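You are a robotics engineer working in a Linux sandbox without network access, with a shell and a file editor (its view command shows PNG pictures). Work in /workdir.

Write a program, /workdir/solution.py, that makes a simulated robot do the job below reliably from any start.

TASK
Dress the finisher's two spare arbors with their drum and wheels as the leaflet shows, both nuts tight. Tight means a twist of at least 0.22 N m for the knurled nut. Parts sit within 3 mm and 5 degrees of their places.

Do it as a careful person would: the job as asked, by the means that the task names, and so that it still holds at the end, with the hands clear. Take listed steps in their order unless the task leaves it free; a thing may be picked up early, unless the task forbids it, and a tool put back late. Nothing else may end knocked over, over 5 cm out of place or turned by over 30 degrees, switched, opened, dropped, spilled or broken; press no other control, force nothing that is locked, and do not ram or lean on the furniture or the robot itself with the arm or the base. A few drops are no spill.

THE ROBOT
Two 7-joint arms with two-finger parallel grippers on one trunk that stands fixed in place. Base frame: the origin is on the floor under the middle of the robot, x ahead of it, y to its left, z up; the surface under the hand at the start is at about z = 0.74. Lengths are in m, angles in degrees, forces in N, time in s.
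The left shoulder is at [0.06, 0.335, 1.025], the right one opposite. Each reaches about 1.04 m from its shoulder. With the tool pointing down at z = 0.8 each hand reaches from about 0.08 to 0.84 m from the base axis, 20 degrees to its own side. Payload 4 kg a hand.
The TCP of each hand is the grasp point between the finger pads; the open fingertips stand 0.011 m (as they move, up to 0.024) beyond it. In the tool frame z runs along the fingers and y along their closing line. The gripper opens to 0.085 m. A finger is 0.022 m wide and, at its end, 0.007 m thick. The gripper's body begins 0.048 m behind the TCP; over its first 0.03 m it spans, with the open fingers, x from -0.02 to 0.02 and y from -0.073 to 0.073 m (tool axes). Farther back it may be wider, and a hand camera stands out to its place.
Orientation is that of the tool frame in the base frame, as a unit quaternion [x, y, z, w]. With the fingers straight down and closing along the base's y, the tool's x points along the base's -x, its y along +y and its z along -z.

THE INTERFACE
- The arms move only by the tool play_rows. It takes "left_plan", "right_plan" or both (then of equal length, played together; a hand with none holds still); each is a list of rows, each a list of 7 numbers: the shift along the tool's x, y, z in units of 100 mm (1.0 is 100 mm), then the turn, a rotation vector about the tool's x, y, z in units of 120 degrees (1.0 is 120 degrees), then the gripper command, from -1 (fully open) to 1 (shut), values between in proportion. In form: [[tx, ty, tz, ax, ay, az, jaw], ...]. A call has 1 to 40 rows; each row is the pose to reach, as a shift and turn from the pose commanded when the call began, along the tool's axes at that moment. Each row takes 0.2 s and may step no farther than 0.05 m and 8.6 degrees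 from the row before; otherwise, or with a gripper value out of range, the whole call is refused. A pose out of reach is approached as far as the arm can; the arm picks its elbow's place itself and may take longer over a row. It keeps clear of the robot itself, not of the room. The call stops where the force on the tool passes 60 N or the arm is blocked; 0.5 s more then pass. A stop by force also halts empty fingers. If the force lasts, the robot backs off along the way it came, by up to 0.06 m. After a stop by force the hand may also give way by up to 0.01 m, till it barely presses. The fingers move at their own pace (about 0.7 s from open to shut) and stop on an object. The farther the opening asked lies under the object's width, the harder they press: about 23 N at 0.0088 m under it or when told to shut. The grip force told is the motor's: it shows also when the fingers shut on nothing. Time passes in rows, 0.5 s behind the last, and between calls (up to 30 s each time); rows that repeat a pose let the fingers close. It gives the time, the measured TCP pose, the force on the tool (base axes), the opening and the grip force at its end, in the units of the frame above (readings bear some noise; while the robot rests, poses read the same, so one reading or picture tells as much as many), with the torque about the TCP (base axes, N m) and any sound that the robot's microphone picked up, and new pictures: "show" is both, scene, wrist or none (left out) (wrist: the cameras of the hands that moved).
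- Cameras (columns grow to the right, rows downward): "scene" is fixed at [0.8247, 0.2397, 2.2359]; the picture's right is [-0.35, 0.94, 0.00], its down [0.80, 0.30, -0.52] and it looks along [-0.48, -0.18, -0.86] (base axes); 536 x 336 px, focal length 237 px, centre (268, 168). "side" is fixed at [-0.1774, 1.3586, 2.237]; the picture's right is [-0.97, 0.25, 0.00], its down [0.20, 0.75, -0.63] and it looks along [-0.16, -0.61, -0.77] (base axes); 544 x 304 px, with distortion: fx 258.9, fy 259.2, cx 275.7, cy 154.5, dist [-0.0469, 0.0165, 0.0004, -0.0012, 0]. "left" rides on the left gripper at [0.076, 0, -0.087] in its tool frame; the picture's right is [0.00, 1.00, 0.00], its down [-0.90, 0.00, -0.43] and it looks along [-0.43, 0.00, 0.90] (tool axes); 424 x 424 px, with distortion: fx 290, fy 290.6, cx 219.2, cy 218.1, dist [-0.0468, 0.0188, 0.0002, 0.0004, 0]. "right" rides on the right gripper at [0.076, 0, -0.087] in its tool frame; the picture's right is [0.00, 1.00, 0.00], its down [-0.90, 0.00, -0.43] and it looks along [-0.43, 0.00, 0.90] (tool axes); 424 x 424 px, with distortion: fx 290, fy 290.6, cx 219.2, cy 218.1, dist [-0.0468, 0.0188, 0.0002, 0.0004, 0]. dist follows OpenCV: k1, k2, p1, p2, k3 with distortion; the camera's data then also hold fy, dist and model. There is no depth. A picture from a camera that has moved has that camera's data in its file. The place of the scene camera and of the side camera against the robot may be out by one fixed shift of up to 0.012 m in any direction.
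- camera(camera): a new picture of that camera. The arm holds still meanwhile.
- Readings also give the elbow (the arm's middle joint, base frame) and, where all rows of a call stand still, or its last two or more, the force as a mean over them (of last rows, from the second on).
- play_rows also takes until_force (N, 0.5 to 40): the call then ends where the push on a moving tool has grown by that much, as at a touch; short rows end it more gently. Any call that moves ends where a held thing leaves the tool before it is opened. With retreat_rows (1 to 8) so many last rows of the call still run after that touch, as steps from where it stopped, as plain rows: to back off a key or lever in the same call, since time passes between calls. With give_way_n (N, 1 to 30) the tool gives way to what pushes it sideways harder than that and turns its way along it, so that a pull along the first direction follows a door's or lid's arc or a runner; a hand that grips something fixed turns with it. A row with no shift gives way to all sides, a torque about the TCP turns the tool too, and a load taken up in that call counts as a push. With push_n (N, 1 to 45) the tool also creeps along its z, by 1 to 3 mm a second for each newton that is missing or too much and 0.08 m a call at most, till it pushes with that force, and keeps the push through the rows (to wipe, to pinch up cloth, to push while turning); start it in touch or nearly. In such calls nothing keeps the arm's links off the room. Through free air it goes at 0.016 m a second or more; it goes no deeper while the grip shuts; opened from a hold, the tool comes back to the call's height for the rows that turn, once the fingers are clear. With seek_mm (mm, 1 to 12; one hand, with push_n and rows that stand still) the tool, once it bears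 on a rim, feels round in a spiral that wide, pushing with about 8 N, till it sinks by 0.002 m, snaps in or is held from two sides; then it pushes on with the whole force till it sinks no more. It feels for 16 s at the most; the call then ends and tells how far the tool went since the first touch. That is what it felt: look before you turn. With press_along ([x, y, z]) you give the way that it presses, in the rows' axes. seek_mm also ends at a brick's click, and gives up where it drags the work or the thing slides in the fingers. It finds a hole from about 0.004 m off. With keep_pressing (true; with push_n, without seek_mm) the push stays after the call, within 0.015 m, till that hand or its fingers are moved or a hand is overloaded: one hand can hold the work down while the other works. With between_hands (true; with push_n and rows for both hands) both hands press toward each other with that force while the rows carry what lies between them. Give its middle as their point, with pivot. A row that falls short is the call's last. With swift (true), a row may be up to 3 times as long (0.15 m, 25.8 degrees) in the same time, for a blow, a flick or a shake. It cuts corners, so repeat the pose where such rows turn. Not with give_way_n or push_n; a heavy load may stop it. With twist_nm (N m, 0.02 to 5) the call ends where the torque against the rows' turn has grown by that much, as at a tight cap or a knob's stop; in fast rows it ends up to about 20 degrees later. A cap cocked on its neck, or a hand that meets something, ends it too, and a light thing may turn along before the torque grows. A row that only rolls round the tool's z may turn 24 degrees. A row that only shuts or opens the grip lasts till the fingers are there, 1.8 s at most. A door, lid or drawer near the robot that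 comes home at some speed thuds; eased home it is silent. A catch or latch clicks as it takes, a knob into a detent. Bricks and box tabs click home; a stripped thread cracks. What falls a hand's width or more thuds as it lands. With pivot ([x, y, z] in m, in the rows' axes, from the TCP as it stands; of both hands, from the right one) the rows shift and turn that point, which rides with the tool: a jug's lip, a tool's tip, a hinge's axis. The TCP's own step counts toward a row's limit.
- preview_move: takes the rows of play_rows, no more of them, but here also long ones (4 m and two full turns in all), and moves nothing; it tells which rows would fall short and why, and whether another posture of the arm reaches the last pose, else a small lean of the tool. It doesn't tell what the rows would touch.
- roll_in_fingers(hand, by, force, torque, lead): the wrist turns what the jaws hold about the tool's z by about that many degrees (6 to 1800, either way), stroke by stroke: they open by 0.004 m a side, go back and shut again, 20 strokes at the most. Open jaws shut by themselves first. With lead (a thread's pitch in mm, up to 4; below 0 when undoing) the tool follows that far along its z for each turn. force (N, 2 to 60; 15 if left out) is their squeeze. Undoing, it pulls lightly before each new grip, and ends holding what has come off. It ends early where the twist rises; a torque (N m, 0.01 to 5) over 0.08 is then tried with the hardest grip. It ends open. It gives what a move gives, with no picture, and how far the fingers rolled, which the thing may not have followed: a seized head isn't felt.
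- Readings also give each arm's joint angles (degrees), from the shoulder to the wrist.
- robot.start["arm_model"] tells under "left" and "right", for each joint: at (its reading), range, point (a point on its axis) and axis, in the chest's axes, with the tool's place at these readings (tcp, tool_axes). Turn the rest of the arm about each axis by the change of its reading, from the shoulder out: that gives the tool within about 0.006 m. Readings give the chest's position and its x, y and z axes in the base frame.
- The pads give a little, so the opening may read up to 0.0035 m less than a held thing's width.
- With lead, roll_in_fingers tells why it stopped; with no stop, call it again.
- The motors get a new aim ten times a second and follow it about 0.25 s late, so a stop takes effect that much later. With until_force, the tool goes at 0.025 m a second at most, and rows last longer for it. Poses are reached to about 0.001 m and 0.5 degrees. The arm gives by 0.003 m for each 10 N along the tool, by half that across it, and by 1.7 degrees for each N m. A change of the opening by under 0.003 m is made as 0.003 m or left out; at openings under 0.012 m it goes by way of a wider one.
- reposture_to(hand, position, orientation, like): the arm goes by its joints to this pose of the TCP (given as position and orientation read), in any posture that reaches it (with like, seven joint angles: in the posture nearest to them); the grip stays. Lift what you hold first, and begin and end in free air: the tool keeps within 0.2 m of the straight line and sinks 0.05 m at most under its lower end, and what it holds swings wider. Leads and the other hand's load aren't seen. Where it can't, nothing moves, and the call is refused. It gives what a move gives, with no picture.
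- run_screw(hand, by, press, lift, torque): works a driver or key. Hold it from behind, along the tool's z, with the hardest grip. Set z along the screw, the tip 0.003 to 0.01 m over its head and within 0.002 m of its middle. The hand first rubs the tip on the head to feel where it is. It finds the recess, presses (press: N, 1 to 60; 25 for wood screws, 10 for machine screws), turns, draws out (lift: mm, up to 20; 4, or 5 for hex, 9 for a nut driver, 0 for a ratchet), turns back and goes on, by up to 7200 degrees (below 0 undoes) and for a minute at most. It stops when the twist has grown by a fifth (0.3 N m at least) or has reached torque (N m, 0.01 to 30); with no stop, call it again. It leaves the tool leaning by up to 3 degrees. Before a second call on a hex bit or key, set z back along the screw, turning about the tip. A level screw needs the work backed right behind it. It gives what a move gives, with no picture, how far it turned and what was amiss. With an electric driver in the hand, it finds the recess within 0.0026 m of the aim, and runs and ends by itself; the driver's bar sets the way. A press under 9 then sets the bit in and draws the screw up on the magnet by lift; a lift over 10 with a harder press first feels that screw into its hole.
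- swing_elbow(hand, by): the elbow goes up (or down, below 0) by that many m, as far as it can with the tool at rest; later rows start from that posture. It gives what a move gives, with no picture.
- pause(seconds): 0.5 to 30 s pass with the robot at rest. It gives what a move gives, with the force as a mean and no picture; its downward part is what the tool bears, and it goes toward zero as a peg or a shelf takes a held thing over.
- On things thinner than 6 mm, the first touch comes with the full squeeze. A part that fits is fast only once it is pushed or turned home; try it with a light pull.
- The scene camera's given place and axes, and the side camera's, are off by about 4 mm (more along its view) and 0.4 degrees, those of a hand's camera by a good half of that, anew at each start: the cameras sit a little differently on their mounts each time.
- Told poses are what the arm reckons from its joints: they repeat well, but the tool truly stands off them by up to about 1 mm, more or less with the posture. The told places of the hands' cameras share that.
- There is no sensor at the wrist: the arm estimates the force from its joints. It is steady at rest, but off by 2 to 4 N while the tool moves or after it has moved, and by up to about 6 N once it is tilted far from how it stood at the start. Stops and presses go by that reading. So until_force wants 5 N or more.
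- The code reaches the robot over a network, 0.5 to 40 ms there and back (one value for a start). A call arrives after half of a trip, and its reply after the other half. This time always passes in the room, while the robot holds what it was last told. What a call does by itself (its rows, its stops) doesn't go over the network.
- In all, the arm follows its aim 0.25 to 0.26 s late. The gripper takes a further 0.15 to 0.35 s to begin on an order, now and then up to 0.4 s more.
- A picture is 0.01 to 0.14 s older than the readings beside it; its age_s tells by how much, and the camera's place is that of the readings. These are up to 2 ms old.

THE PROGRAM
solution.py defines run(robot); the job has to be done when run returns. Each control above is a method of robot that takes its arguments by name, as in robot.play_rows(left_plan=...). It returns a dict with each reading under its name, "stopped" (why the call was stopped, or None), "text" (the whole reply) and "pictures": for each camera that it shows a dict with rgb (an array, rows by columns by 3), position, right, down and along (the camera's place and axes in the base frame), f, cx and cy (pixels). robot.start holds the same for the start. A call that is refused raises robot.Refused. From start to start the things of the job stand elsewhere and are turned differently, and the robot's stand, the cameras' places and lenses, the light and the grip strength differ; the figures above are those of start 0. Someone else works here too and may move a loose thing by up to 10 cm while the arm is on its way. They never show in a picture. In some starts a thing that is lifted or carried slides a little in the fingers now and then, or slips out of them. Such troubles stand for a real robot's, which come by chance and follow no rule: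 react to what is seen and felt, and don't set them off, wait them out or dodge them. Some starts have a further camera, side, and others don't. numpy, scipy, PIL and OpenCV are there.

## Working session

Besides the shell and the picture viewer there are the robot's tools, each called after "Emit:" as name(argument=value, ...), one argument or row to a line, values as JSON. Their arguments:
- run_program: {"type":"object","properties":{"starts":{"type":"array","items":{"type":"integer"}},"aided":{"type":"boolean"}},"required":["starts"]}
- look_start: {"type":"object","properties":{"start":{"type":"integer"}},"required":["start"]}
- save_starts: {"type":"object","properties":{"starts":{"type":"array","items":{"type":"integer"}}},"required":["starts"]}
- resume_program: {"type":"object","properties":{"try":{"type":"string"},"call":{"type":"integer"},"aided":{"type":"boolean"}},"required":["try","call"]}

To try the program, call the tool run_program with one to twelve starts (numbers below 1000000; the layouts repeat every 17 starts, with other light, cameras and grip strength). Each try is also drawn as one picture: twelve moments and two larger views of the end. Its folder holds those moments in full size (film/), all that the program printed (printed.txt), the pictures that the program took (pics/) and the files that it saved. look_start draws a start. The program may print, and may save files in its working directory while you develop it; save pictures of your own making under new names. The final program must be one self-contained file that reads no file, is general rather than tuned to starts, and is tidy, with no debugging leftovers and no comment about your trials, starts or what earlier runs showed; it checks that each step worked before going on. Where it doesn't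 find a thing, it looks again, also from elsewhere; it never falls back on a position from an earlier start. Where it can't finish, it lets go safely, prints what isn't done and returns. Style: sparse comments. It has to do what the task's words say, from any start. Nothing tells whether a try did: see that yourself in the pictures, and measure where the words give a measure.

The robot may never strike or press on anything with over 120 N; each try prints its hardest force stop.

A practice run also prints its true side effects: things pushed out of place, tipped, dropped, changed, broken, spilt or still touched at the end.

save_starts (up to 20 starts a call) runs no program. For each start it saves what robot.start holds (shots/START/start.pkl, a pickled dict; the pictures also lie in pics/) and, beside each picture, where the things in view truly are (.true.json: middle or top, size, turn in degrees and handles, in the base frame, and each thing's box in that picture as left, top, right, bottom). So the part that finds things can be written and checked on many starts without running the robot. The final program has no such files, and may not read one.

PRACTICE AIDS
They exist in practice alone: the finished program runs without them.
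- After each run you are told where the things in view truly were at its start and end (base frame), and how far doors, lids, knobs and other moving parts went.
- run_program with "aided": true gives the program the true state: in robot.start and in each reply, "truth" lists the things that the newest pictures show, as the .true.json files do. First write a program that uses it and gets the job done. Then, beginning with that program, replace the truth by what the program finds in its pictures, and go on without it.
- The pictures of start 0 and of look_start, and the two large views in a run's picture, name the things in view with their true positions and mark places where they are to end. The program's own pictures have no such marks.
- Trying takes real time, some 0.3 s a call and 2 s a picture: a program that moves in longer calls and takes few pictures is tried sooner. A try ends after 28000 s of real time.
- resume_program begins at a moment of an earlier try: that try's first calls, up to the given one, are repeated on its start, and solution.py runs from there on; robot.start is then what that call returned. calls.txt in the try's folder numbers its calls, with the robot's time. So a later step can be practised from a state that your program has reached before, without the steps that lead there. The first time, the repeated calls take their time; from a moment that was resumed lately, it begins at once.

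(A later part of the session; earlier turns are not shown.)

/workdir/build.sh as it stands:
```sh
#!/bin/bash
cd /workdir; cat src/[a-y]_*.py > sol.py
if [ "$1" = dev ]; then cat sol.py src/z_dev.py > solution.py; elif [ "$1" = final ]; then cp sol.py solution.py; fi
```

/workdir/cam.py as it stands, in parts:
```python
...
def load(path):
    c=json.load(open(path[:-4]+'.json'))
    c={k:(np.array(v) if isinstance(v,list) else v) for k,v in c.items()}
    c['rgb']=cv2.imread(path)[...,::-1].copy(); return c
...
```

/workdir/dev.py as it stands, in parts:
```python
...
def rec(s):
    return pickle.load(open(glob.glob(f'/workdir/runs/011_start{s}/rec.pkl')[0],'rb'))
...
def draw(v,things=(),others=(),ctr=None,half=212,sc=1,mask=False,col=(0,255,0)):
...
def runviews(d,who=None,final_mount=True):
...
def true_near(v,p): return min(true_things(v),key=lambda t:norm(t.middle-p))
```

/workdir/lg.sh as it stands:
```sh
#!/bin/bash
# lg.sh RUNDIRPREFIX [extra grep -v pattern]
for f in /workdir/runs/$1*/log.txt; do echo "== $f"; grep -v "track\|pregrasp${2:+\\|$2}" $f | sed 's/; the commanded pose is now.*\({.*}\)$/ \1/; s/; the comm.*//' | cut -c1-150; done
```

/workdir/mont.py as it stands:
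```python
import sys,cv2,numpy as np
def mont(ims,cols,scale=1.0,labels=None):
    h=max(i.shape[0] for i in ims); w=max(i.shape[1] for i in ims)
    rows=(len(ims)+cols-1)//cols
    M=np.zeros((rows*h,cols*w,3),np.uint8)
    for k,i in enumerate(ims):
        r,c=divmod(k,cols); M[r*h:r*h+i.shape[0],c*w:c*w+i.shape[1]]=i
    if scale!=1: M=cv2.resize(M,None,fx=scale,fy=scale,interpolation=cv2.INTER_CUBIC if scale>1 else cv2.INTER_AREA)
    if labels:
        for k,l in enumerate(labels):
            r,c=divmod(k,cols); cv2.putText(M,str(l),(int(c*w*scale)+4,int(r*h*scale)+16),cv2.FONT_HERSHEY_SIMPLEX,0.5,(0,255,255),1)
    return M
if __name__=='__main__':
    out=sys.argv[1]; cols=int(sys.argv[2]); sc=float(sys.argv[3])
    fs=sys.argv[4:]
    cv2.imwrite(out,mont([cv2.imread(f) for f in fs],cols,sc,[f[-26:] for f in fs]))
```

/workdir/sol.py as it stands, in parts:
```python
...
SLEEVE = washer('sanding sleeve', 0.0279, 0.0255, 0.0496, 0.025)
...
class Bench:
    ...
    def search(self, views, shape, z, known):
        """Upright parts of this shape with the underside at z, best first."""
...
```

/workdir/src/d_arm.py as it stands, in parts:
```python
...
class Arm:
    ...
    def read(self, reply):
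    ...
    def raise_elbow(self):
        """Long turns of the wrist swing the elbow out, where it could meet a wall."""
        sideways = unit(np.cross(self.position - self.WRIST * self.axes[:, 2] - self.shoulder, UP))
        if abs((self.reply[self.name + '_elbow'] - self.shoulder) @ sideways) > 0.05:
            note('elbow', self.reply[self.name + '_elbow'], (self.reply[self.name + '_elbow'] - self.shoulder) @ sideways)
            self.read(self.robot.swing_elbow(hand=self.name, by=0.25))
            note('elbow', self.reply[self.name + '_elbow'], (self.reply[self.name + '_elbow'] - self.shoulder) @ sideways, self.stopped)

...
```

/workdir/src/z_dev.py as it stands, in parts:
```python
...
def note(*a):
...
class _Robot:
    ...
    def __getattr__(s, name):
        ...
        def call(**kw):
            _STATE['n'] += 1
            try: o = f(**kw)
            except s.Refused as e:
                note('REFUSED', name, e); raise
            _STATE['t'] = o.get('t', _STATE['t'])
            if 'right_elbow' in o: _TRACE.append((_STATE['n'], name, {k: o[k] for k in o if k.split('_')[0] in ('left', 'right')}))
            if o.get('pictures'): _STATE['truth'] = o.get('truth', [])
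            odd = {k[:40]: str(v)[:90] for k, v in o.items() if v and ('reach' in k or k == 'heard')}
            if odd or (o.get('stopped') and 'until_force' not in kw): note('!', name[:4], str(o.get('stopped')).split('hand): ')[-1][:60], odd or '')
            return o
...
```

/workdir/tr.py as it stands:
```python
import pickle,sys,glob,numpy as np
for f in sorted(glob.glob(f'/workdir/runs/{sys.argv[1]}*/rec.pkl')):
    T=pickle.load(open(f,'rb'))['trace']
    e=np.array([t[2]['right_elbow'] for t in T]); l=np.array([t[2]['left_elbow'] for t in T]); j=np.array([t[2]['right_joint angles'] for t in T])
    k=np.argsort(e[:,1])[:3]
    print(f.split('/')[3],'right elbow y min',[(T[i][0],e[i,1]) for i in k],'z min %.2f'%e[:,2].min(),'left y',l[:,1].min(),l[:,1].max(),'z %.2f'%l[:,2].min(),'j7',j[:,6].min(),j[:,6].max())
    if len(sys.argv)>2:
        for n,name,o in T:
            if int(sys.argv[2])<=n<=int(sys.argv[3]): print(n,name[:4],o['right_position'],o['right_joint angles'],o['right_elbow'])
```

```bash
cd /workdir && ./lg.sh 018 'stroke\|last\| down 0.00[012]\|load 0.[5678]\| on .* 0.[6789]\|fetch.* 0 right' | head -90 ; python tr.py 018
```

```text
== /workdir/runs/018_start35/log.txt
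   48 #27 elbow [0.2791, -0.0871, 1.2892] -0.05431
   50 #28 ! swin None {'right hand out of reach, approached as f': 'row 1'}
   50 #28 elbow [0.2901, -0.101, 1.293] -0.03658 right hand out of reach, approached as far as the arm can
   62 #37 fetch flange [0.6655 0.0402 0.7560] 0 left 114 0 0.0116
   71 #38 elbow [0.3499, -0.298, 1.3281] 0.1061
   73 #39 ! swin None {'right hand out of reach, approached as f': 'row 1'}
   73 #39 elbow [0.315, -0.2519, 1.35] 0.04889 right hand out of reach, approached as far as the arm can
  110 #59 put down [0.3550 -0.0300 0.7400] -50 0 1.04
  121 #66 fetch flange [0.6499 0.1282 0.7560] 0 left 161 0 0.0107
  136 #76 put down [0.3500 0.1000 0.7400] 50 0 1.04
  220 #131 elbow [0.3231, -0.2631, 1.3471] 0.06257
  221 #132 ! swin None {'right hand out of reach, approached as f': 'row 1'}
  221 #132 elbow [0.3069, -0.2399, 1.3539] 0.03445 right hand out of reach, approached as far as the arm can
  326 #202 fetch brass spacer [0.4971 0.2711 0.7400] 0 left 172 0 0.0637
  346 #214 put down [0.4250 -0.1200 0.7400] 40 0 1.04
  346 #214 elbow [0.2168, 0.2478, 1.4071] 0.06333
  348 #215 ! swin None {'left hand out of reach, approached as fa': 'row 1'}
  348 #215 elbow [0.2191, 0.278, 1.4109] 0.03312 left hand out of reach, approached as far as the arm can
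  399 #247 elbow [0.3251, -0.2651, 1.3449] 0.06539
  400 #248 ! swin None {'right hand out of reach, approached as f': 'row 1'}
  400 #248 elbow [0.3111, -0.2451, 1.3519] 0.04113 right hand out of reach, approached as far as the arm can
  501 #319 fetch knurled nut [0.6944 0.2863 0.7400] 0 left 176 0 0.0296
  521 #331 put down [0.4200 -0.0300 0.7400] -110 0 1.038
  555 #349 ! play the held thing left the tool {'heard': 'thud'}
  556 #350 LOST knurled nut [0.4180 -0.0317 0.9608]
  561 #355 hunt knurled nut [0.4174 -0.0334 0.7400] 0 0.77 err 0.4 -1.4 -0.1 tilt 0
  579 #365 elbow [0.2373, -0.2561, 1.399] 0.05407
  580 #366 ! swin None {'right hand out of reach, approached as f': 'row 1'}
  580 #366 elbow [0.2179, -0.2369, 1.404] 0.02688 right hand out of reach, approached as far as the arm can
  762 #421 ! roll the twist at the wrist rose to the torque asked for 
  762 #421 roll 543 -0.12 0.0479
  783 #439 fetch knurled nut [0.7753 0.2601 0.7400] 0 left 174 -12 0.0188
  784 #440 elbow [0.3911, -0.2019, 1.2511] 0.1054
  786 #441 ! swin None {'right hand out of reach, approached as f': 'row 1'}
  786 #441 elbow [0.3301, -0.1529, 1.294] 0.02895 right hand out of reach, approached as far as the arm can
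  806 #453 put down [0.4200 -0.0300 0.7400] -20 -12 1.04
 1008 #533 ! roll the twist at the wrist rose to the torque asked for 
 1008 #533 roll 293 -0.11 0.0479
 1031 #552 elbow [0.4199, -0.35, 1.2421] 0.1851
 1034 #553 ! swin None {'right hand out of reach, approached as f': 'row 1'}
 1034 #553 elbow [0.2979, -0.2269, 1.3559] 0.01867 right hand out of reach, approached as far as the arm can
== /workdir/runs/018_start38/log.txt
   49 #27 elbow [0.2679, -0.1021, 1.3111] -0.06902
   50 #28 ! swin None {'right hand out of reach, approached as f': 'row 1'}
   50 #28 elbow [0.274, -0.1152, 1.316] -0.05482 right hand out of reach, approached as far as the arm can
   62 #37 fetch flange [0.6865 0.0107 0.7560] 0 left 123 0 0.0119
   72 #38 elbow [0.329, -0.32, 1.348] 0.0957
   73 #39 ! swin None {'right hand out of reach, approached as f': 'row 1'}
   73 #39 elbow [0.3042, -0.2799, 1.3641] 0.04898 right hand out of reach, approached as far as the arm can
   93 #48 elbow [0.355, 0.1558, 1.27] 0.0591
   94 #49 ! swin None {'left hand out of reach, approached as fa': 'row 1'}
   94 #49 elbow [0.3579, 0.169, 1.2742] 0.04575 left hand out of reach, approached as far as the arm can
  110 #58 put down [0.4050 -0.0600 0.7400] 0 0 1.04
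  121 #65 fetch flange [0.6644 0.0981 0.7560] 0 left 109 0 0.013
  135 #75 put down [0.3500 0.0800 0.7400] 0 0 1.04
  189 #107 elbow [0.3349, -0.2028, 1.317] 0.05103
  190 #108 ! swin None {'right hand out of reach, approached as f': 'row 1'}
  190 #108 elbow [0.318, -0.1828, 1.323] 0.02494 right hand out of reach, approached as far as the arm can
  206 #120 hunt flange [0.4533 -0.1229 0.7400] 0 1 err 1.3 -0.9 0.0 tilt 0
  242 #142 fetch rubber drum [0.4649 0.3087 0.7400] 0 left 176 0 0.0602
  244 #143 elbow [0.3261, -0.316, 1.3509] 0.09067
  245 #144 ! swin None {'right hand out of reach, approached as f': 'row 1'}
  245 #144 elbow [0.3039, -0.2801, 1.3639] 0.04885 right hand out of reach, approached as far as the arm can
  264 #155 put down [0.4050 -0.0550 0.7400] 0 0 1.04
  314 #186 fetch sanding sleeve [0.5819 0.2055 0.7400] 0 left 166 0 0.0469
  315 #187 elbow [0.3489, -0.218, 1.31] 0.07168
  317 #188 ! swin None {'right hand out of reach, approached as f': 'row 1'}
  317 #188 elbow [0.313, -0.1781, 1.324] 0.01837 right hand out of reach, approached as far as the arm can
  336 #199 put down [0.4100 -0.0600 0.7400] 0 0 1.04
  336 #199 elbow [0.2819, 0.2249, 1.3669] 0.05458
  338 #200 ! swin None {'left hand out of reach, approached as fa': 'row 1'}
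  338 #200 elbow [0.2881, 0.2571, 1.371] 0.02183 left hand out of reach, approached as far as the arm can
  374 #225 down 0.0491 [0.5559 0.0162 0.8321]
  393 #226 seek 0.0013 [0.5564 0.0157 0.7843]
  441 #256 fetch brass spacer [0.6543 0.2775 0.7400] 0 left 124 0 0.0144
  460 #268 put down [0.4100 -0.0450 0.7400] -20 0 1.04
  510 #298 elbow [0.3144, -0.296, 1.359] 0.06762
  511 #299 ! swin None {'right hand out of reach, approached as f': 'row 1'}
  511 #299 elbow [0.3022, -0.274, 1.3651] 0.04256 right hand out of reach, approached as far as the arm can
  581 #346 elbow [0.337, -0.2048, 1.316] 0.05413
  582 #347 ! swin None {'right hand out of reach, approached as f': 'row 1'}
  582 #347 elbow [0.3209, -0.1868, 1.323] 0.03013 right hand out of reach, approached as far as the arm can
  805 #442 ! roll the twist at the wrist rose to the torque asked for 
  805 #442 roll 310 0.03 0.0508
  827 #460 fetch knurled nut [0.7402 0.2406 0.7400] 0 left 172 0 0.0296
  829 #461 elbow [0.4019, -0.258, 1.2591] 0.1348
  831 #462 ! swin None {'right hand out of reach, approached as f': 'row 1'}
  831 #462 elbow [0.3199, -0.1851, 1.3221] 0.02788 right hand out of reach, approached as far as the arm can
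  849 #472 put down [0.4200 -0.0300 0.7400] -110 0 1.039
018_start35 right elbow y min [(1, np.float64(-0.3721)), (500, np.float64(-0.3581)), (501, np.float64(-0.3579))] z min 1.19 left y 0.053 0.349 z 1.20 j7 -141.8 144.7
018_start38 right elbow y min [(543, np.float64(-0.407)), (531, np.float64(-0.4059)), (546, np.float64(-0.4051))] z min 1.17 left y 0.0878 0.352 z 1.17 j7 -143.9 142.4
```

```bash
cd /workdir && python - <<'E'
p='src/d_arm.py'; s=open(p).read()
s='\n'.join(l for l in s.split('\n') if "note('elbow'" not in l).replace("@ sideways) > 0.05:","@ sideways) > 0.07:")
open(p,'w').write(s)
p='src/z_dev.py'; s=open(p).read()
s=s.replace("if odd or (o.get('stopped') and 'until_force' not in kw)","if name != 'swing_elbow' and (odd or (o.get('stopped') and 'until_force' not in kw))")
open(p,'w').write(s)
E
./build.sh dev; cat > an.py <<'E'
import sys,glob,re
for f in sorted(glob.glob(f'/workdir/runs/{sys.argv[1]}*/log.txt')):
    L=open(f).read().split('\n'); out=[]; c=dict(relay=0,seek=0); rolls=[]; peaks=[]; on=[]
    for l in L:
        w=l.split()
        if len(w)<3: continue
        k=w[2]; l=re.sub(r'; the comm[^{]*',' ',l).replace('knurled ','').replace('brass ','').replace('sanding ','').replace('rubber ','').replace(' wheel','')
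        l=' '.join(l.split()[1:])[:120]
        if k=='put': c['relay']+=1; bad=float(w[-1])<1.01
        elif k=='seek': c['seek']+=1; bad=abs(float(w[3]))>0.0035
        elif k=='roll': rolls.append(w[3]); peaks.append([]); bad=False
        elif k=='last': peaks[-1].append(float(w[-1])); bad=False
        elif k=='!': bad=not('rose to the torque' in l or 'it sank' in l or 'left the tool' in l)
        elif k=='load': bad=float(w[3])<0.5
        elif k=='on':
            m=re.search(r' (-?[\d.]+) \[(\S+) (\S+) (\S+)\] (\S+)',l); bad=float(m[1])<0.55 or (float(m[4])>1.5 and not('nut' in l and 9<float(m[4])<12)) or float(m[5])>3
        elif k=='fetch': bad=float(w[-1])<0.004 or w[-5]!='0'
        elif k=='track': bad=w[3]=='None'
        elif k=='pregrasp': bad=float(w[3])<0.45
        else: bad=k not in('stroke','down')
        if bad: out.append(l)
    print('==',f.split('/')[3],c,'roll',rolls,'peak',[max(p,default=None) for p in peaks])
    for l in out[:int(sys.argv[2]) if len(sys.argv)>2 else 25]: print('  ',l)
E
python an.py 016_start39
```

```text
== 016_start39 {'relay': 2, 'seek': 1} roll ['279', '2'] peak [0.69, 0.72]
   #126 seek -0.0118 [0.5529 -0.0855 0.7712]
```

Emit:
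run_program(
  starts=[41,42,43,44,45,46,47,48,49,50],
  aided=true,
)

```text
start 41: the program ran to its end; ended at 1232 s after 639 calls; force stops 1, the hardest at 60 N; side effects: arbor sleeve broken; picture: runs/019_start41/film.png
truly, at the start (base frame, m): steel flange middle [0.703, 0.085, 0.76], turned -100.0 degrees; rubber drum middle [0.474, -0.153, 0.765], turned 2.0 degrees; sanding sleeve middle [0.407, 0.091, 0.765], turned 160.0 degrees; steel flange middle [0.687, -0.004, 0.76], turned -100.0 degrees; steel flange middle [0.671, -0.092, 0.76], turned -100.0 degrees; brush wheel middle [0.504, -0.389, 0.757], turned -131.0 degrees; brass spacer middle [0.673, 0.159, 0.747], turned -79.0 degrees; felt wheel middle [0.731, -0.379, 0.756], turned 10.0 degrees; steel flange middle [0.655, -0.181, 0.76], turned -100.0 degrees; knurled nut middle [0.812, 0.188, 0.747], turned -67.0 degrees; knurled nut middle [0.572, 0.094, 0.747], turned 116.0 degrees; heel block middle [0.56, 0.32, 0.763], turned -90.0 degrees; brass keeper middle [0.7, 0.31, 0.759], turned -90.0 degrees
truly, at the end (base frame, m): steel flange middle [0.703, 0.085, 0.76], turned -100.0 degrees; rubber drum middle [0.555, -0.034, 0.809], turned -166.0 degrees; sanding sleeve middle [0.405, -0.04, 0.765], turned -140.0 degrees; steel flange middle [0.687, -0.004, 0.76], turned -100.0 degrees; steel flange middle [0.555, -0.166, 0.78], turned -169.0 degrees; brush wheel middle [0.504, -0.389, 0.757], turned -131.0 degrees; brass spacer middle [0.673, 0.159, 0.747], turned -79.0 degrees; felt wheel middle [0.731, -0.379, 0.756], turned 10.0 degrees; steel flange middle [0.555, -0.034, 0.78], turned -69.0 degrees; knurled nut middle [0.812, 0.188, 0.747], turned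 -67.0 degrees; knurled nut middle [0.572, 0.094, 0.747], turned 116.0 degrees; heel block middle [0.56, 0.32, 0.763], turned -90.0 degrees
Stopped: the sanding sleeve does not go on the sanding arbor
Not done: sanding sleeve on the sanding arbor
Not done: brush wheel on the polishing arbor
Not done: brass spacer on the polishing arbor
Not done: felt wheel on the polishing arbor
Not done: flange on the sanding arbor
Not done: flange on the polishing arbor
Not done: knurled nut on the sanding arbor
Not done: knurled nut on the polishing arbor
t 1232 calls 639 cpu 129

start 42: the program ran to its end; ended at 1026 s after 548 calls; force stops 0; side effects: none; picture: runs/019_start42/film.png
truly, at the start (base frame, m): steel flange middle [0.725, 0.041, 0.76], turned -86.0 degrees; rubber drum middle [0.577, 0.17, 0.765], turned -172.0 degrees; sanding sleeve middle [0.489, -0.133, 0.765], turned 9.0 degrees; steel flange middle [0.733, -0.048, 0.76], turned -86.0 degrees; steel flange middle [0.74, -0.138, 0.76], turned -86.0 degrees; brush wheel middle [0.559, -0.322, 0.757], turned 167.0 degrees; brass spacer middle [0.848, 0.002, 0.747], turned -32.0 degrees; felt wheel middle [0.657, -0.475, 0.756], turned -150.0 degrees; steel flange middle [0.747, -0.228, 0.76], turned -86.0 degrees; knurled nut middle [0.51, 0.062, 0.747], turned -103.0 degrees; knurled nut middle [0.679, 0.166, 0.747], turned 22.0 degrees; heel block middle [0.61, 0.27, 0.763], turned -90.0 degrees
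truly, at the end (base frame, m): steel flange middle [0.605, -0.084, 0.838], turned -131.0 degrees; rubber drum middle [0.605, -0.083, 0.809], turned 119.0 degrees; sanding sleeve middle [0.605, -0.083, 0.809], turned -16.0 degrees; steel flange middle [0.606, -0.216, 0.868], turned 153.0 degrees; steel flange middle [0.605, -0.216, 0.78], turned -109.0 degrees; brush wheel middle [0.605, -0.216, 0.801], turned 158.0 degrees; felt wheel middle [0.605, -0.216, 0.848], turned -137.0 degrees; steel flange middle [0.605, -0.084, 0.78], turned -113.0 degrees; knurled nut middle [0.605, -0.216, 0.88], turned -41.0 degrees; heel block middle [0.61, 0.27, 0.763], turned -90.0 degrees
Both arbors are dressed and both nuts are tight.
t 1026 calls 548 cpu 31

start 43: the program ran to its end; ended at 999 s after 525 calls; force stops 0; side effects: none; picture: runs/019_start43/film.png
truly, at the start (base frame, m): steel flange middle [0.712, 0.035, 0.76], turned -100.0 degrees; rubber drum middle [0.482, -0.154, 0.765], turned 87.0 degrees; sanding sleeve middle [0.64, 0.142, 0.765], turned 47.0 degrees; steel flange middle [0.696, -0.054, 0.76], turned -100.0 degrees; steel flange middle [0.68, -0.143, 0.76], turned -100.0 degrees; brush wheel middle [0.514, -0.277, 0.757], turned -5.0 degrees; brass spacer middle [0.772, 0.236, 0.747], turned -54.0 degrees; felt wheel middle [0.638, -0.428, 0.756], turned -114.0 degrees; steel flange middle [0.664, -0.231, 0.76], turned -100.0 degrees; knurled nut middle [0.423, 0.08, 0.747], turned 165.0 degrees; knurled nut middle [0.679, 0.229, 0.747], turned 45.0 degrees; heel block middle [0.56, 0.32, 0.763], turned -90.0 degrees; thumb nut middle [0.665, 0.36, 0.753], turned -90.0 degrees; brass keeper middle [0.7, 0.31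, 0.759], turned -90.0 degrees; toe link middle [0.7, 0.41, 0.759], turned -90.0 degrees; thumb nut middle [0.73, 0.36, 0.753], turned -90.0 degrees
truly, at the end (base frame, m): steel flange middle [0.555, -0.166, 0.868], turned -165.0 degrees; rubber drum middle [0.555, -0.034, 0.809], turned 62.0 degrees; sanding sleeve middle [0.555, -0.034, 0.809], turned -22.0 degrees; steel flange middle [0.555, -0.034, 0.838], turned -165.0 degrees; steel flange middle [0.555, -0.166, 0.78], turned -171.0 degrees; brush wheel middle [0.555, -0.166, 0.801], turned -22.0 degrees; felt wheel middle [0.555, -0.166, 0.848], turned -102.0 degrees; steel flange middle [0.555, -0.034, 0.78], turned -166.0 degrees; knurled nut middle [0.555, -0.166, 0.88], turned 22.0 degrees; heel block middle [0.56, 0.32, 0.763], turned -90.0 degrees
Both arbors are dressed and both nuts are tight.
t 999 calls 525 cpu 26

start 44: the program ran to its end; ended at 964 s after 511 calls; force stops 0; side effects: none; picture: runs/019_start44/film.png
truly, at the start (base frame, m): steel flange middle [0.738, 0.065, 0.76], turned -92.0 degrees; rubber drum middle [0.801, 0.151, 0.765], turned 87.0 degrees; sanding sleeve middle [0.517, 0.117, 0.765], turned 94.0 degrees; steel flange middle [0.735, -0.025, 0.76], turned -92.0 degrees; steel flange middle [0.732, -0.115, 0.76], turned -92.0 degrees; brush wheel middle [0.473, -0.245, 0.757], turned -36.0 degrees; brass spacer middle [0.418, 0.035, 0.747], turned -79.0 degrees; felt wheel middle [0.559, -0.43, 0.756], turned 119.0 degrees; steel flange middle [0.73, -0.205, 0.76], turned -92.0 degrees; knurled nut middle [0.464, -0.094, 0.747], turned 115.0 degrees; knurled nut middle [0.368, 0.105, 0.747], turned -112.0 degrees; heel block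 middle [0.56, 0.32, 0.763], turned -90.0 degrees
truly, at the end (base frame, m): steel flange middle [0.555, -0.166, 0.868], turned 180.0 degrees; rubber drum middle [0.555, -0.033, 0.809], turned 15.0 degrees; sanding sleeve middle [0.555, -0.033, 0.809], turned 49.0 degrees; steel flange middle [0.556, -0.034, 0.838], turned 168.0 degrees; steel flange middle [0.555, -0.166, 0.78], turned -106.0 degrees; brush wheel middle [0.555, -0.166, 0.801], turned -50.0 degrees; felt wheel middle [0.555, -0.166, 0.848], turned 130.0 degrees; steel flange middle [0.555, -0.034, 0.78], turned -108.0 degrees; knurled nut middle [0.555, -0.034, 0.849], turned -75.0 degrees; knurled nut middle [0.555, -0.166, 0.88], turned -156.0 degrees; heel block middle [0.56, 0.32, 0.763], turned -90.0 degrees
Both arbors are dressed and both nuts are tight.
t 964 calls 511 cpu 26

start 45: the program ran to its end; ended at 1061 s after 562 calls; force stops 0; side effects: none; picture: runs/019_start45/film.png
truly, at the start (base frame, m): steel flange middle [0.659, 0.044, 0.76], turned -76.0 degrees; rubber drum middle [0.5, 0.039, 0.765], turned -149.0 degrees; sanding sleeve middle [0.535, 0.191, 0.765], turned 76.0 degrees; steel flange middle [0.681, -0.043, 0.76], turned -76.0 degrees; steel flange middle [0.703, -0.131, 0.76], turned -76.0 degrees; brush wheel middle [0.497, -0.407, 0.757], turned -96.0 degrees; brass spacer middle [0.785, 0.189, 0.747], turned 71.0 degrees; felt wheel middle [0.666, -0.453, 0.756], turned 57.0 degrees; steel flange middle [0.725, -0.218, 0.76], turned -76.0 degrees; knurled nut middle [0.681, 0.206, 0.747], turned 45.0 degrees; knurled nut middle [0.611, 0.127, 0.747], turned -132.0 degrees; heel block middle [0.56, 0.32, 0.763], turned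 -90.0 degrees; brass keeper middle [0.7, 0.31, 0.759], turned -90.0 degrees
truly, at the end (base frame, m): steel flange middle [0.555, -0.166, 0.78], turned -105.0 degrees; rubber drum middle [0.555, -0.034, 0.809], turned -160.0 degrees; sanding sleeve middle [0.555, -0.034, 0.809], turned 7.0 degrees; steel flange middle [0.555, -0.035, 0.78], turned -170.0 degrees; steel flange middle [0.555, -0.034, 0.838], turned -165.0 degrees; brush wheel middle [0.555, -0.166, 0.801], turned -86.0 degrees; felt wheel middle [0.555, -0.166, 0.848], turned 68.0 degrees; steel flange middle [0.555, -0.166, 0.868], turned -85.0 degrees; knurled nut middle [0.555, -0.166, 0.88], turned -25.0 degrees; heel block middle [0.56, 0.32, 0.763], turned -90.0 degrees
Both arbors are dressed and both nuts are tight.
t 1061 calls 562 cpu 34

start 46: the program ran to its end; ended at 1003 s after 538 calls; force stops 0; side effects: none; picture: runs/019_start46/film.png
truly, at the start (base frame, m): steel flange middle [0.719, 0.109, 0.76], turned -95.0 degrees; rubber drum middle [0.569, 0.169, 0.765], turned -132.0 degrees; sanding sleeve middle [0.372, 0.128, 0.765], turned 65.0 degrees; steel flange middle [0.711, 0.019, 0.76], turned -95.0 degrees; steel flange middle [0.703, -0.071, 0.76], turned -95.0 degrees; brush wheel middle [0.459, -0.261, 0.757], turned -48.0 degrees; brass spacer middle [0.471, -0.132, 0.747], turned -125.0 degrees; felt wheel middle [0.662, -0.467, 0.756], turned 17.0 degrees; steel flange middle [0.695, -0.16, 0.76], turned -95.0 degrees; knurled nut middle [0.432, 0.003, 0.747], turned -32.0 degrees; knurled nut middle [0.63, 0.243, 0.747], turned 173.0 degrees; heel block middle [0.56, 0.32, 0.763], turned -90.0 degrees
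truly, at the end (base frame, m): steel flange middle [0.555, -0.166, 0.868], turned -178.0 degrees; rubber drum middle [0.555, -0.034, 0.809], turned 153.0 degrees; sanding sleeve middle [0.555, -0.034, 0.809], turned 9.0 degrees; steel flange middle [0.555, -0.034, 0.838], turned 134.0 degrees; steel flange middle [0.555, -0.165, 0.78], turned -167.0 degrees; brush wheel middle [0.555, -0.166, 0.801], turned -66.0 degrees; felt wheel middle [0.556, -0.166, 0.848], turned 29.0 degrees; steel flange middle [0.555, -0.034, 0.78], turned -109.0 degrees; knurled nut middle [0.555, -0.166, 0.88], turned 23.0 degrees; heel block middle [0.56, 0.32, 0.763], turned -90.0 degrees
Both arbors are dressed and both nuts are tight.
t 1003 calls 538 cpu 35

start 47: the program ran to its end; ended at 1113 s after 609 calls; force stops 0; side effects: none; picture: runs/019_start47/film.png
truly, at the start (base frame, m): steel flange middle [0.733, 0.037, 0.76], turned -83.0 degrees; rubber drum middle [0.636, 0.065, 0.765], turned 12.0 degrees; sanding sleeve middle [0.423, 0.063, 0.765], turned 34.0 degrees; steel flange middle [0.744, -0.053, 0.76], turned -83.0 degrees; steel flange middle [0.756, -0.142, 0.76], turned -83.0 degrees; brush wheel middle [0.523, -0.384, 0.757], turned 44.0 degrees; brass spacer middle [0.506, -0.128, 0.747], turned 105.0 degrees; felt wheel middle [0.71, -0.37, 0.756], turned -80.0 degrees; steel flange middle [0.768, -0.231, 0.76], turned -83.0 degrees; knurled nut middle [0.759, 0.164, 0.747], turned -173.0 degrees; knurled nut middle [0.538, 0.07, 0.747], turned -81.0 degrees
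truly, at the end (base frame, m): steel flange middle [0.605, -0.166, 0.868], turned -134.0 degrees; rubber drum middle [0.605, -0.033, 0.809], turned -15.0 degrees; sanding sleeve middle [0.606, -0.033, 0.809], turned -14.0 degrees; steel flange middle [0.605, -0.033, 0.838], turned -143.0 degrees; steel flange middle [0.605, -0.034, 0.78], turned -15.0 degrees; brush wheel middle [0.605, -0.166, 0.801], turned 51.0 degrees; felt wheel middle [0.605, -0.166, 0.848], turned -76.0 degrees; steel flange middle [0.605, -0.165, 0.78], turned -42.0 degrees; knurled nut middle [0.605, -0.166, 0.88], turned 114.0 degrees; heel block middle [0.61, 0.32, 0.763], turned -90.0 degrees
Both arbors are dressed and both nuts are tight.
t 1113 calls 609 cpu 41

start 48: the program ran to its end; ended at 991 s after 512 calls; force stops 0; side effects: none; picture: runs/019_start48/film.png
truly, at the start (base frame, m): steel flange middle [0.641, -0.041, 0.76], turned -78.0 degrees; rubber drum middle [0.784, 0.175, 0.765], turned -124.0 degrees; sanding sleeve middle [0.477, -0.067, 0.765], turned 134.0 degrees; steel flange middle [0.661, -0.129, 0.76], turned -78.0 degrees; steel flange middle [0.68, -0.217, 0.76], turned -78.0 degrees; brush wheel middle [0.457, -0.353, 0.757], turned 114.0 degrees; brass spacer middle [0.65, 0.187, 0.747], turned -30.0 degrees; felt wheel middle [0.706, -0.413, 0.756], turned 10.0 degrees; steel flange middle [0.7, -0.305, 0.76], turned -78.0 degrees; knurled nut middle [0.453, -0.229, 0.747], turned 170.0 degrees; knurled nut middle [0.698, 0.07, 0.747], turned 105.0 degrees; flange board middle [0.671, -0.173, 0.748], turned -78.0 degrees
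truly, at the end (base frame, m): steel flange middle [0.555, -0.084, 0.78], turned -114.0 degrees; rubber drum middle [0.555, -0.084, 0.809], turned 126.0 degrees; sanding sleeve middle [0.555, -0.084, 0.809], turned 111.0 degrees; steel flange middle [0.555, -0.216, 0.78], turned -120.0 degrees; steel flange middle [0.555, -0.084, 0.838], turned -69.0 degrees; brush wheel middle [0.555, -0.216, 0.801], turned 113.0 degrees; brass spacer middle [0.555, -0.216, 0.825], turned -69.0 degrees; felt wheel middle [0.555, -0.216, 0.848], turned 17.0 degrees; steel flange middle [0.555, -0.215, 0.868], turned -78.0 degrees; knurled nut middle [0.555, -0.084, 0.849], turned 10.0 degrees; knurled nut middle [0.555, -0.216, 0.88], turned 30.0 degrees; heel block middle [0.56, 0.27, 0.763], turned -90.0 degrees; spreader spindle middle [0.665, 0.527, 0.77], turned -90.0 degrees
Both arbors are dressed and both nuts are tight.
t 991 calls 512 cpu 31

start 49: the program ran to its end; ended at 1033 s after 558 calls; force stops 0; side effects: none; picture: runs/019_start49/film.png
truly, at the start (base frame, m): steel flange middle [0.683, -0.003, 0.76], turned -81.0 degrees; rubber drum middle [0.529, 0.187, 0.765], turned 63.0 degrees; sanding sleeve middle [0.641, 0.096, 0.765], turned 75.0 degrees; steel flange middle [0.697, -0.092, 0.76], turned -81.0 degrees; steel flange middle [0.711, -0.181, 0.76], turned -81.0 degrees; brush wheel middle [0.496, -0.351, 0.757], turned -16.0 degrees; brass spacer middle [0.709, 0.132, 0.747], turned 77.0 degrees; felt wheel middle [0.653, -0.469, 0.756], turned -107.0 degrees; steel flange middle [0.725, -0.27, 0.76], turned -81.0 degrees; knurled nut middle [0.484, -0.166, 0.747], turned 5.0 degrees; knurled nut middle [0.684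, 0.22, 0.747], turned 42.0 degrees; heel block middle [0.56, 0.32, 0.763], turned -90.0 degrees; brass keeper middle [0.7, 0.31, 0.759], turned -90.0 degrees
truly, at the end (base frame, m): steel flange middle [0.555, -0.033, 0.78], turned -101.0 degrees; rubber drum middle [0.555, -0.034, 0.809], turned 15.0 degrees; sanding sleeve middle [0.555, -0.034, 0.809], turned 37.0 degrees; steel flange middle [0.555, -0.166, 0.78], turned -110.0 degrees; steel flange middle [0.555, -0.033, 0.838], turned -115.0 degrees; brush wheel middle [0.555, -0.166, 0.801], turned -22.0 degrees; felt wheel middle [0.555, -0.166, 0.848], turned -94.0 degrees; steel flange middle [0.555, -0.166, 0.868], turned -83.0 degrees; knurled nut middle [0.555, -0.166, 0.88], turned -31.0 degrees; heel block middle [0.56, 0.32, 0.763], turned -90.0 degrees
Both arbors are dressed and both nuts are tight.
t 1033 calls 558 cpu 39

start 50: the program ran to its end; ended at 934 s after 495 calls; force stops 0; side effects: none; picture: runs/019_start50/film.png
truly, at the start (base frame, m): steel flange middle [0.732, -0.054, 0.76], turned -92.0 degrees; rubber drum middle [0.381, 0.076, 0.765], turned -40.0 degrees; sanding sleeve middle [0.599, -0.038, 0.765], turned 44.0 degrees; steel flange middle [0.73, -0.144, 0.76], turned -92.0 degrees; steel flange middle [0.727, -0.234, 0.76], turned -92.0 degrees; brush wheel middle [0.592, -0.445, 0.757], turned -6.0 degrees; brass spacer middle [0.531, 0.073, 0.747], turned 53.0 degrees; felt wheel middle [0.723, -0.471, 0.756], turned -74.0 degrees; steel flange middle [0.725, -0.324, 0.76], turned -92.0 degrees; knurled nut middle [0.708, 0.039, 0.747], turned 39.0 degrees; knurled nut middle [0.576, 0.143, 0.747], turned -83.0 degrees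; heel block middle [0.56, 0.22, 0.763], turned -90.0 degrees; brass keeper middle [0.7, 0.21, 0.759], turned -90.0 degrees; thumb nut middle [0.665, 0.26, 0.753], turned -90.0 degrees; flange board middle [0.728, -0.189, 0.748], turned -92.0 degrees; toe link middle [0.7, 0.31, 0.759], turned -90.0 degrees
truly, at the end (base frame, m): steel flange middle [0.556, -0.266, 0.868], turned -156.0 degrees; rubber drum middle [0.555, -0.134, 0.809], turned -99.0 degrees; sanding sleeve middle [0.555, -0.134, 0.809], turned 15.0 degrees; steel flange middle [0.555, -0.266, 0.78], turned -129.0 degrees; steel flange middle [0.555, -0.134, 0.78], turned -118.0 degrees; brush wheel middle [0.555, -0.266, 0.801], turned 8.0 degrees; felt wheel middle [0.555, -0.266, 0.848], turned -68.0 degrees; steel flange middle [0.555, -0.134, 0.838], turned -93.0 degrees; knurled nut middle [0.555, -0.134, 0.849], turned -40.0 degrees; knurled nut middle [0.555, -0.266, 0.88], turned -136.0 degrees; heel block middle [0.56, 0.22, 0.763], turned -90.0 degrees; spreader spindle middle [0.665, 0.477, 0.77], turned -90.0 degrees
Both arbors are dressed and both nuts are tight.
t 934 calls 495 cpu 23
```

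```bash
cd /workdir; python an.py 019; python tr.py 019 | sed 's/np.float64//g' | cut -c1-140
```

```text
== 019_start41 {'relay': 8, 'seek': 21} roll [] peak []
   #146 seek 0.0429 [0.5568 -0.0367 0.8259]
   #153 seek 0.0383 [0.5563 -0.0338 0.8213]
   #161 seek 0.0374 [0.5495 -0.0305 0.8299]
   #188 seek 0.0455 [0.5584 -0.0351 0.8286]
   #196 seek 0.0508 [0.5531 -0.0348 0.8338]
   #204 seek 0.0509 [0.5545 -0.0350 0.8339]
   #231 seek 0.0488 [0.5493 -0.0327 0.8318]
   #239 seek 0.0407 [0.5550 -0.0348 0.8237]
   #247 seek 0.0484 [0.5561 -0.0356 0.8336]
   #273 seek 0.0504 [0.5556 -0.0337 0.8334]
   #281 seek 0.0509 [0.5543 -0.0349 0.8339]
   #288 seek 0.0516 [0.5535 -0.0351 0.8347]
   #303 pregrasp 0.03 [0.1 1.9 0.0]
   #308 hunt sleeve [0.4199 0.0710 0.7400] 0 0.72 err -0.1 2.0 -0.2 tilt 0
   #326 ! play the force on the tool passed its limit at 60 N (the readings
   #326 seek 0.048 [0.5556 -0.0355 0.8310]
   #334 seek 0.0505 [0.5551 -0.0341 0.8336]
   #341 seek 0.0509 [0.5557 -0.0344 0.8339]
   #368 seek 0.0501 [0.5552 -0.0335 0.8331]
   #376 seek 0.0513 [0.5519 -0.0343 0.8343]
   #384 seek 0.0514 [0.5535 -0.0353 0.8344]
   #410 seek 0.0504 [0.5551 -0.0341 0.8334]
   #418 seek 0.0498 [0.5572 -0.0345 0.8328]
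   #426 seek 0.0411 [0.5542 -0.0355 0.8241]
   #439 track None
== 019_start42 {'relay': 5, 'seek': 0} roll ['553', '268'] peak [0.49, 0.69]
   #433 pregrasp 0.04 [-0.8 -0.7 0.0]
   #438 hunt nut [0.5952 0.1744 0.7400] 0 0.81 err -1.8 -0.6 -0.2 tilt 0
== 019_start43 {'relay': 4, 'seek': 1} roll ['269', '297'] peak [0.56, 0.53]
== 019_start44 {'relay': 3, 'seek': 1} roll ['280', '278'] peak [0.68, 0.74]
== 019_start45 {'relay': 4, 'seek': 2} roll ['269', '304'] peak [0.33, 0.37]
   #198 LOST spacer [0.7677 0.1919 0.8278]
   #205 hunt spacer [0.7593 0.1589 0.7400] 0 0.95
   #445 LOST nut [0.6810 0.2071 0.8568]
   #451 hunt nut [0.6817 0.2055 0.7486] 2 0.73 err -1.1 0.5 8.5 tilt 0
   #451 fetch nut [0.6817 0.2055 0.7486] 2 left 178 0 0.0219
== 019_start46 {'relay': 4, 'seek': 0} roll ['269', '301'] peak [0.95, 0.92]
   #306 pregrasp 0.08 [-1.0 0.8 0.0]
   #311 hunt flange [0.3386 -0.0384 0.7400] 0 1.01 err 0.6 -0.4 -0.0 tilt 0
   #439 LOST nut [0.4208 -0.0318 0.8280]
   #446 hunt nut [0.4210 -0.0318 0.7400] 0 0.75 err -0.0 0.2 -0.1 tilt 0
== 019_start47 {'relay': 6, 'seek': 1} roll ['531', '293'] peak [0.49, 0.58]
   #96 LOST flange [0.7389 -0.1432 0.8344]
   #103 hunt flange [0.7448 -0.1412 0.7560] 0 0.98 err 0.8 -0.2 0.0 tilt 0
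   #116 LOST flange [0.4592 -0.2338 0.9604]
   #121 hunt flange [0.4556 -0.2063 0.7400] 0 1 err 0.6 -0.3 0.0 tilt 180
   #132 LOST flange [0.4555 -0.2066 0.9544]
   #138 hunt flange [0.4543 -0.2061 0.7400] 0 0.99 err 0.3 -0.1 0.0 tilt 180
   #195 LOST flange [0.5706 -0.1814 0.9594]
   #200 hunt flange [0.5227 -0.2055 0.7400] 0 1 err -0.3 -0.5 0.0 tilt 0
== 019_start48 {'relay': 3, 'seek': 0} roll ['563', '278'] peak [0.57, 0.55]
   #214 pregrasp 0.11 [0.7 4.0 0.0]
   #219 hunt spacer [0.3638 0.0009 0.7400] 0 1.01 err -0.2 -0.1 0.0 tilt 0
== 019_start49 {'relay': 4, 'seek': 0} roll ['294', '21'] peak [0.54, 0.62]
   #128 pregrasp 0.42 [-1.8 -0.2 0.0]
   #133 LOST sleeve [0.5433 0.0386 0.9600]
   #139 hunt sleeve [0.5663 0.0787 0.7400] 0 0.78 err 0.3 0.7 -0.2 tilt 0
   #162 shut in nut 0.005069 -0.003314
   #422 LOST nut [0.6810 0.2192 0.9052]
   #428 hunt nut [0.6769 0.2147 0.7490] 2 0.75 err -2.1 -1.1 8.8 tilt 0
   #428 fetch nut [0.6769 0.2147 0.7490] 2 left 169 0 0.0149
   #436 empty 0.0211 0.1
   #442 hunt nut [0.6736 0.1986 0.7490] 1 0.76 err -2.3 -0.2 8.9 tilt 0
   #442 fetch nut [0.6736 0.1986 0.7490] 1 left 167 0 0.0309
== 019_start50 {'relay': 2, 'seek': 0} roll ['304', '252'] peak [0.6, 0.6]
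019_start41 right elbow y min [(464, (-0.4312)), (456, (-0.4237)), (457, (-0.423))] z min 1.22 left y 0.2381 0.347 z 1.36 j7 -117.8 151.2
019_start42 right elbow y min [(505, (-0.4661)), (507, (-0.4649)), (506, (-0.4649))] z min 1.16 left y 0.0699 0.353 z 1.11 j7 -142.6 141.8
019_start43 right elbow y min [(488, (-0.4521)), (476, (-0.4521)), (494, (-0.4519))] z min 1.17 left y 0.1301 0.3459 z 1.21 j7 -145.0 144.1
019_start44 right elbow y min [(1, (-0.479)), (465, (-0.451)), (468, (-0.451))] z min 1.15 left y 0.0901 0.346 z 1.17 j7 -144.5 138.3
019_start45 right elbow y min [(513, (-0.451)), (514, (-0.45)), (515, (-0.4498))] z min 1.15 left y 0.127 0.3499 z 1.20 j7 -145.2 142.9
019_start46 right elbow y min [(495, (-0.4512)), (477, (-0.4511)), (501, (-0.45))] z min 1.17 left y 0.0911 0.349 z 1.17 j7 -144.3 138.9
019_start47 right elbow y min [(1, (-0.4682)), (139, (-0.4311)), (148, (-0.4279))] z min 1.17 left y 0.0188 0.348 z 1.13 j7 -142.1 133.7
019_start48 right elbow y min [(475, (-0.492)), (457, (-0.491)), (481, (-0.4902))] z min 1.19 left y 0.144 0.349 z 1.18 j7 -144.2 140.2
019_start49 right elbow y min [(527, (-0.4521)), (542, (-0.4512)), (540, (-0.4512))] z min 1.16 left y 0.103 0.347 z 1.19 j7 -144.3 145.5
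019_start50 right elbow y min [(452, (-0.527)), (442, (-0.526)), (441, (-0.526))] z min 1.16 left y 0.1323 0.3471 z 1.14 j7 -144.9 143.8
```

```bash
cd /workdir; grep -n '' runs/019_start41/log.txt | sed -n '13,40p' | sed 's/; the comm.*//' | cut -d: -f2- | cut -c1-130; grep -h 'seek\|down' runs/01[5-9]_start*/log.txt | grep -v '!' | awk '$4>0.004 || $3=="seek"' | wc -l; for f in runs/01[5-9]_start*/log.txt; do echo -n "$(basename $(dirname $f)): "; grep -A7 'fetch sanding' $f | grep 'load\|down\|seek' | grep -v 'put\|!' | head -3 | awk '{printf "%s ", substr($0, index($0,$3))}' | sed 's/\[0\.[0-9 .-]*\]//g' | cut -c1-130; echo; done | grep -v '^$'
```

```text
  188 #103 fetch rubber drum [0.4741 -0.1534 0.7400] 0 right -156 0 0.0161
  194 #107 track 0.87 [0.4 0.3 0.0]
  200 #111 pregrasp 0.79 [-0.9 0.0 0.0]
  209 #118 load 0.78 [0.6 -0.2 19.5] 0 err 0.5 -0.4 2.1 tilt 0
  216 #121 down 0.002 [0.5554 -0.0339 0.7849]
  226 #127 on rubber drum 0.84 [-0.4327 0.1059 -0.8786] 0.1 err 0.6 -0.0 -0.6 tilt 0
  226 #127 fetch sanding sleeve [0.4098 0.0910 0.7400] 0 right -129 0 0.0917
  231 #131 track 0.75 [-2.0 0.7 0.0]
  237 #135 pregrasp 0.59 [0.3 -0.7 0.0]
  246 #142 load 0.72 [0.4 -0.0 19.9] 0 err -0.3 0.2 -0.0 tilt 0
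  251 #145 down 0.0493 [0.5551 -0.0336 0.8323]
  264 #146 ! play it sank and bears again, or is held from two sides
  264 #146 seek 0.0429 [0.5568 -0.0367 0.8259]
  267 #150 load 0.73 [0.6 0.1 10.2] -3.7 err 0.8 -0.4 1.6 tilt 3
  271 #152 down 0.043 [0.5554 -0.0342 0.8260]
  288 #153 seek 0.0383 [0.5563 -0.0338 0.8213]
  291 #157 load 0.71 [1.7 0.0 -1.4] -5.1 err 0.6 0.2 0.4 tilt 1
  296 #160 down 0.0403 [0.5554 -0.0340 0.8328]
  303 #161 seek 0.0374 [0.5495 -0.0305 0.8299]
  304 #162 put down [0.4200 -0.0300 0.7400] 0 -5 1.04
  317 #170 fetch sanding sleeve [0.4200 -0.0300 0.7400] 0 right -140 0 0.0569
  320 #173 track 0.58 [0.4 0.5 0.0]
  326 #177 pregrasp 0.56 [-0.7 -0.4 0.0]
  334 #184 load 0.75 [-0.9 0.3 20.7] -0.2 err 0.6 -0.4 -0.3 tilt 0
  339 #187 down 0.0497 [0.5553 -0.0344 0.8327]
  356 #188 seek 0.0455 [0.5584 -0.0351 0.8286]
  359 #192 load 0.73 [-4.8 0.2 15.0] 0.3 err 1.1 -0.9 2.1 tilt 1
  363 #195 down 0.051 [0.5555 -0.0347 0.8340]
131
015_start36: load 0.75 [-0.0 0.1 18.7] 0.3 err 1.0 0.1 1.5 tilt 0 down 0.0019  
016_start37: load 0.76  -0 err 0.3 -0.2 0.7 tilt 0 down 0.0017  
016_start39: load 0.77  -0.2 err -0.2 -0.2 0.4 tilt 1 down 0.0471  seek -0.0118  
016_start40: load 0.71 [-0.1 -0.2 20.1] -0.5 err -0.1 0.3 -0.5 tilt 0 down 0.0474  seek 0  
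017_start37: load 0.74 [-0.4 0.1 19.7] -0 err -0.1 0.2 0.5 tilt 0 down 0.0012  
018_start35: load 0.74 [-0.2 0.2 18.3] -0.6 err 1.0 -0.4 1.8 tilt 0 down 0.0029  
018_start38: load 0.74  -0.5 err 0.6 -0.4 0.6 tilt 0 down 0.0491  seek 0.0013  
019_start41: load 0.72  0 err -0.3 0.2 -0.0 tilt 0 down 0.0493  seek 0.0429  
019_start42: load 0.72  -0.9 err 0.5 -0.3 1.1 tilt 0 down 0.0017  
019_start43: load 0.7  0.1 err -0.1 0.1 -0.1 tilt 0 down 0.0477  seek 0.0007  
019_start44: load 0.71  -0.2 err 0.6 0.1 0.7 tilt 0 down 0.0007  
019_start45: load 0.72 [-0.5 -0.5 19.6] -0.1 err 0.3 0.8 1.2 tilt 0 down 0.0017  
019_start46: load 0.67  -0 err 1.3 -0.3 0.4 tilt 0 down 0.0015  
019_start47: load 0.74  -0.5 err 0.1 -0.5 1.0 tilt 0 down 0.0021  
019_start48: load 0.74 [-0.5 -0.1 21.2] -0.1 err 0.1 -0.2 -0.2 tilt 0 down 0.0005  
019_start49: load 0.72  -0.2 err -0.5 0.1 0.8 tilt 0 down 0.001  
019_start50: load 0.72 [-0.6 -0.1 19.9] -0.3 err 0.7 -0.1 1.1 tilt 0 down 0.0016  
```

```bash
cd /workdir && cat > t9.py <<'E'
from dev import *
vs=[v for v in runviews('019_start41',['inspect_load','pick']) if v.truth and true_near(v,v.r['position']).shape is SLEEVE]
ims=[]
for v in vs[:3]+vs[-1:]:
    t=true_near(v,v.r['position']); print(v.r['n'],v.r['who'],v.r['gap'],t.score)
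    ims.append(draw(v,[t],ctr=t.middle,half=130,sc=1.5))
cv2.imwrite('v/a.png',np.hstack(ims))
T=pickle.load(open('runs/019_start41/rec.pkl','rb'))['trace']
for n,name,o in T:
    if 130<=n<=155: print(n,o['right_position'],o['right_orientation'],o['right_wrist_force'],o['right_finger_gap'],o['right_finger_force'])
E
python t9.py
```

```text
135 pick 0.0725 0
142 inspect_load 0.0513 0
150 inspect_load 0.0508 3
635 pick 0.0725 0
130 [0.4097, 0.0907, 0.8596] [0.904, 0.428, 0.0, 0.002] [-1.5, -1.0, 2.6] 0.0725 0.0
132 [0.4086, 0.0925, 0.8598] [0.905, 0.426, 0.002, -0.001] [-1.2, -0.6, 2.2] 0.0725 0.1
133 [0.4075, 0.0915, 0.8598] [0.905, 0.426, 0.002, -0.001] [-1.0, 0.1, 2.0] 0.0725 0.1
134 [0.4071, 0.0909, 0.7838] [0.905, 0.426, 0.002, -0.001] [0.3, 0.2, 3.7] 0.0725 0.0
136 [0.4074, 0.0909, 0.7848] [0.905, 0.426, -0.002, -0.003] [-0.2, -1.1, 4.6] 0.0513 36.2
137 [0.4074, 0.091, 0.7848] [0.905, 0.426, -0.002, -0.003] [-0.2, -1.1, 4.9] 0.0513 36.7
138 [0.4068, 0.0915, 0.9601] [0.905, 0.426, -0.001, 0.003] [-0.3, -1.0, 0.3] 0.0513 36.5
139 [0.5556, -0.0336, 0.9592] [1.0, 0.003, 0.0, -0.002] [0.4, -0.4, 1.8] 0.0513 35.5
140 [0.5544, -0.0337, 0.9224] [1.0, -0.001, 0.003, 0.003] [0.3, -0.5, 2.2] 0.0513 35.9
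141 [0.5544, -0.0339, 0.9219] [1.0, -0.001, -0.002, -0.002] [0.4, 0.5, 0.6] 0.0513 36.3
143 [0.5548, -0.035, 0.9095] [1.0, -0.001, -0.002, -0.002] [0.2, -0.7, 2.2] 0.0513 36.3
144 [0.5548, -0.0337, 0.9094] [1.0, 0.003, -0.002, 0.003] [-0.9, -0.9, 3.5] 0.0513 36.1
145 [0.5549, -0.0338, 0.877] [1.0, 0.003, -0.002, -0.002] [0.2, 0.7, 3.0] 0.0524 41.7
146 [0.5557, -0.0372, 0.8706] [1.0, 0.001, 0.008, -0.005] [-0.8, -0.4, 4.6] 0.0508 35.4
147 [0.5556, -0.0376, 0.9216] [1.0, 0.001, 0.007, -0.001] [-0.5, -0.1, -0.6] 0.0508 35.4
148 [0.5555, -0.0344, 0.9219] [1.0, 0.001, 0.0, -0.002] [-1.0, 1.5, 1.0] 0.0508 35.7
149 [0.5542, -0.0343, 0.9218] [1.0, 0.001, 0.0, -0.002] [-1.2, 0.3, 2.0] 0.0508 35.4
151 [0.5539, -0.034, 0.9002] [0.999, -0.003, 0.031, 0.004] [-0.8, 1.4, 2.7] 0.0508 35.4
152 [0.5542, -0.0342, 0.8609] [0.999, -0.004, 0.032, -0.001] [-2.1, 0.4, 2.1] 0.052 43.7
153 [0.5553, -0.0331, 0.8562] [1.0, -0.004, 0.029, 0.008] [-5.9, -0.6, 10.9] 0.052 44.0
154 [0.5583, -0.0351, 0.9073] [0.999, -0.003, 0.033, 0.003] [0.8, 0.3, 0.7] 0.052 43.5
155 [0.5533, -0.0338, 0.9121] [1.0, -0.003, 0.029, -0.002] [-0.3, 1.0, 1.8] 0.052 43.8
```

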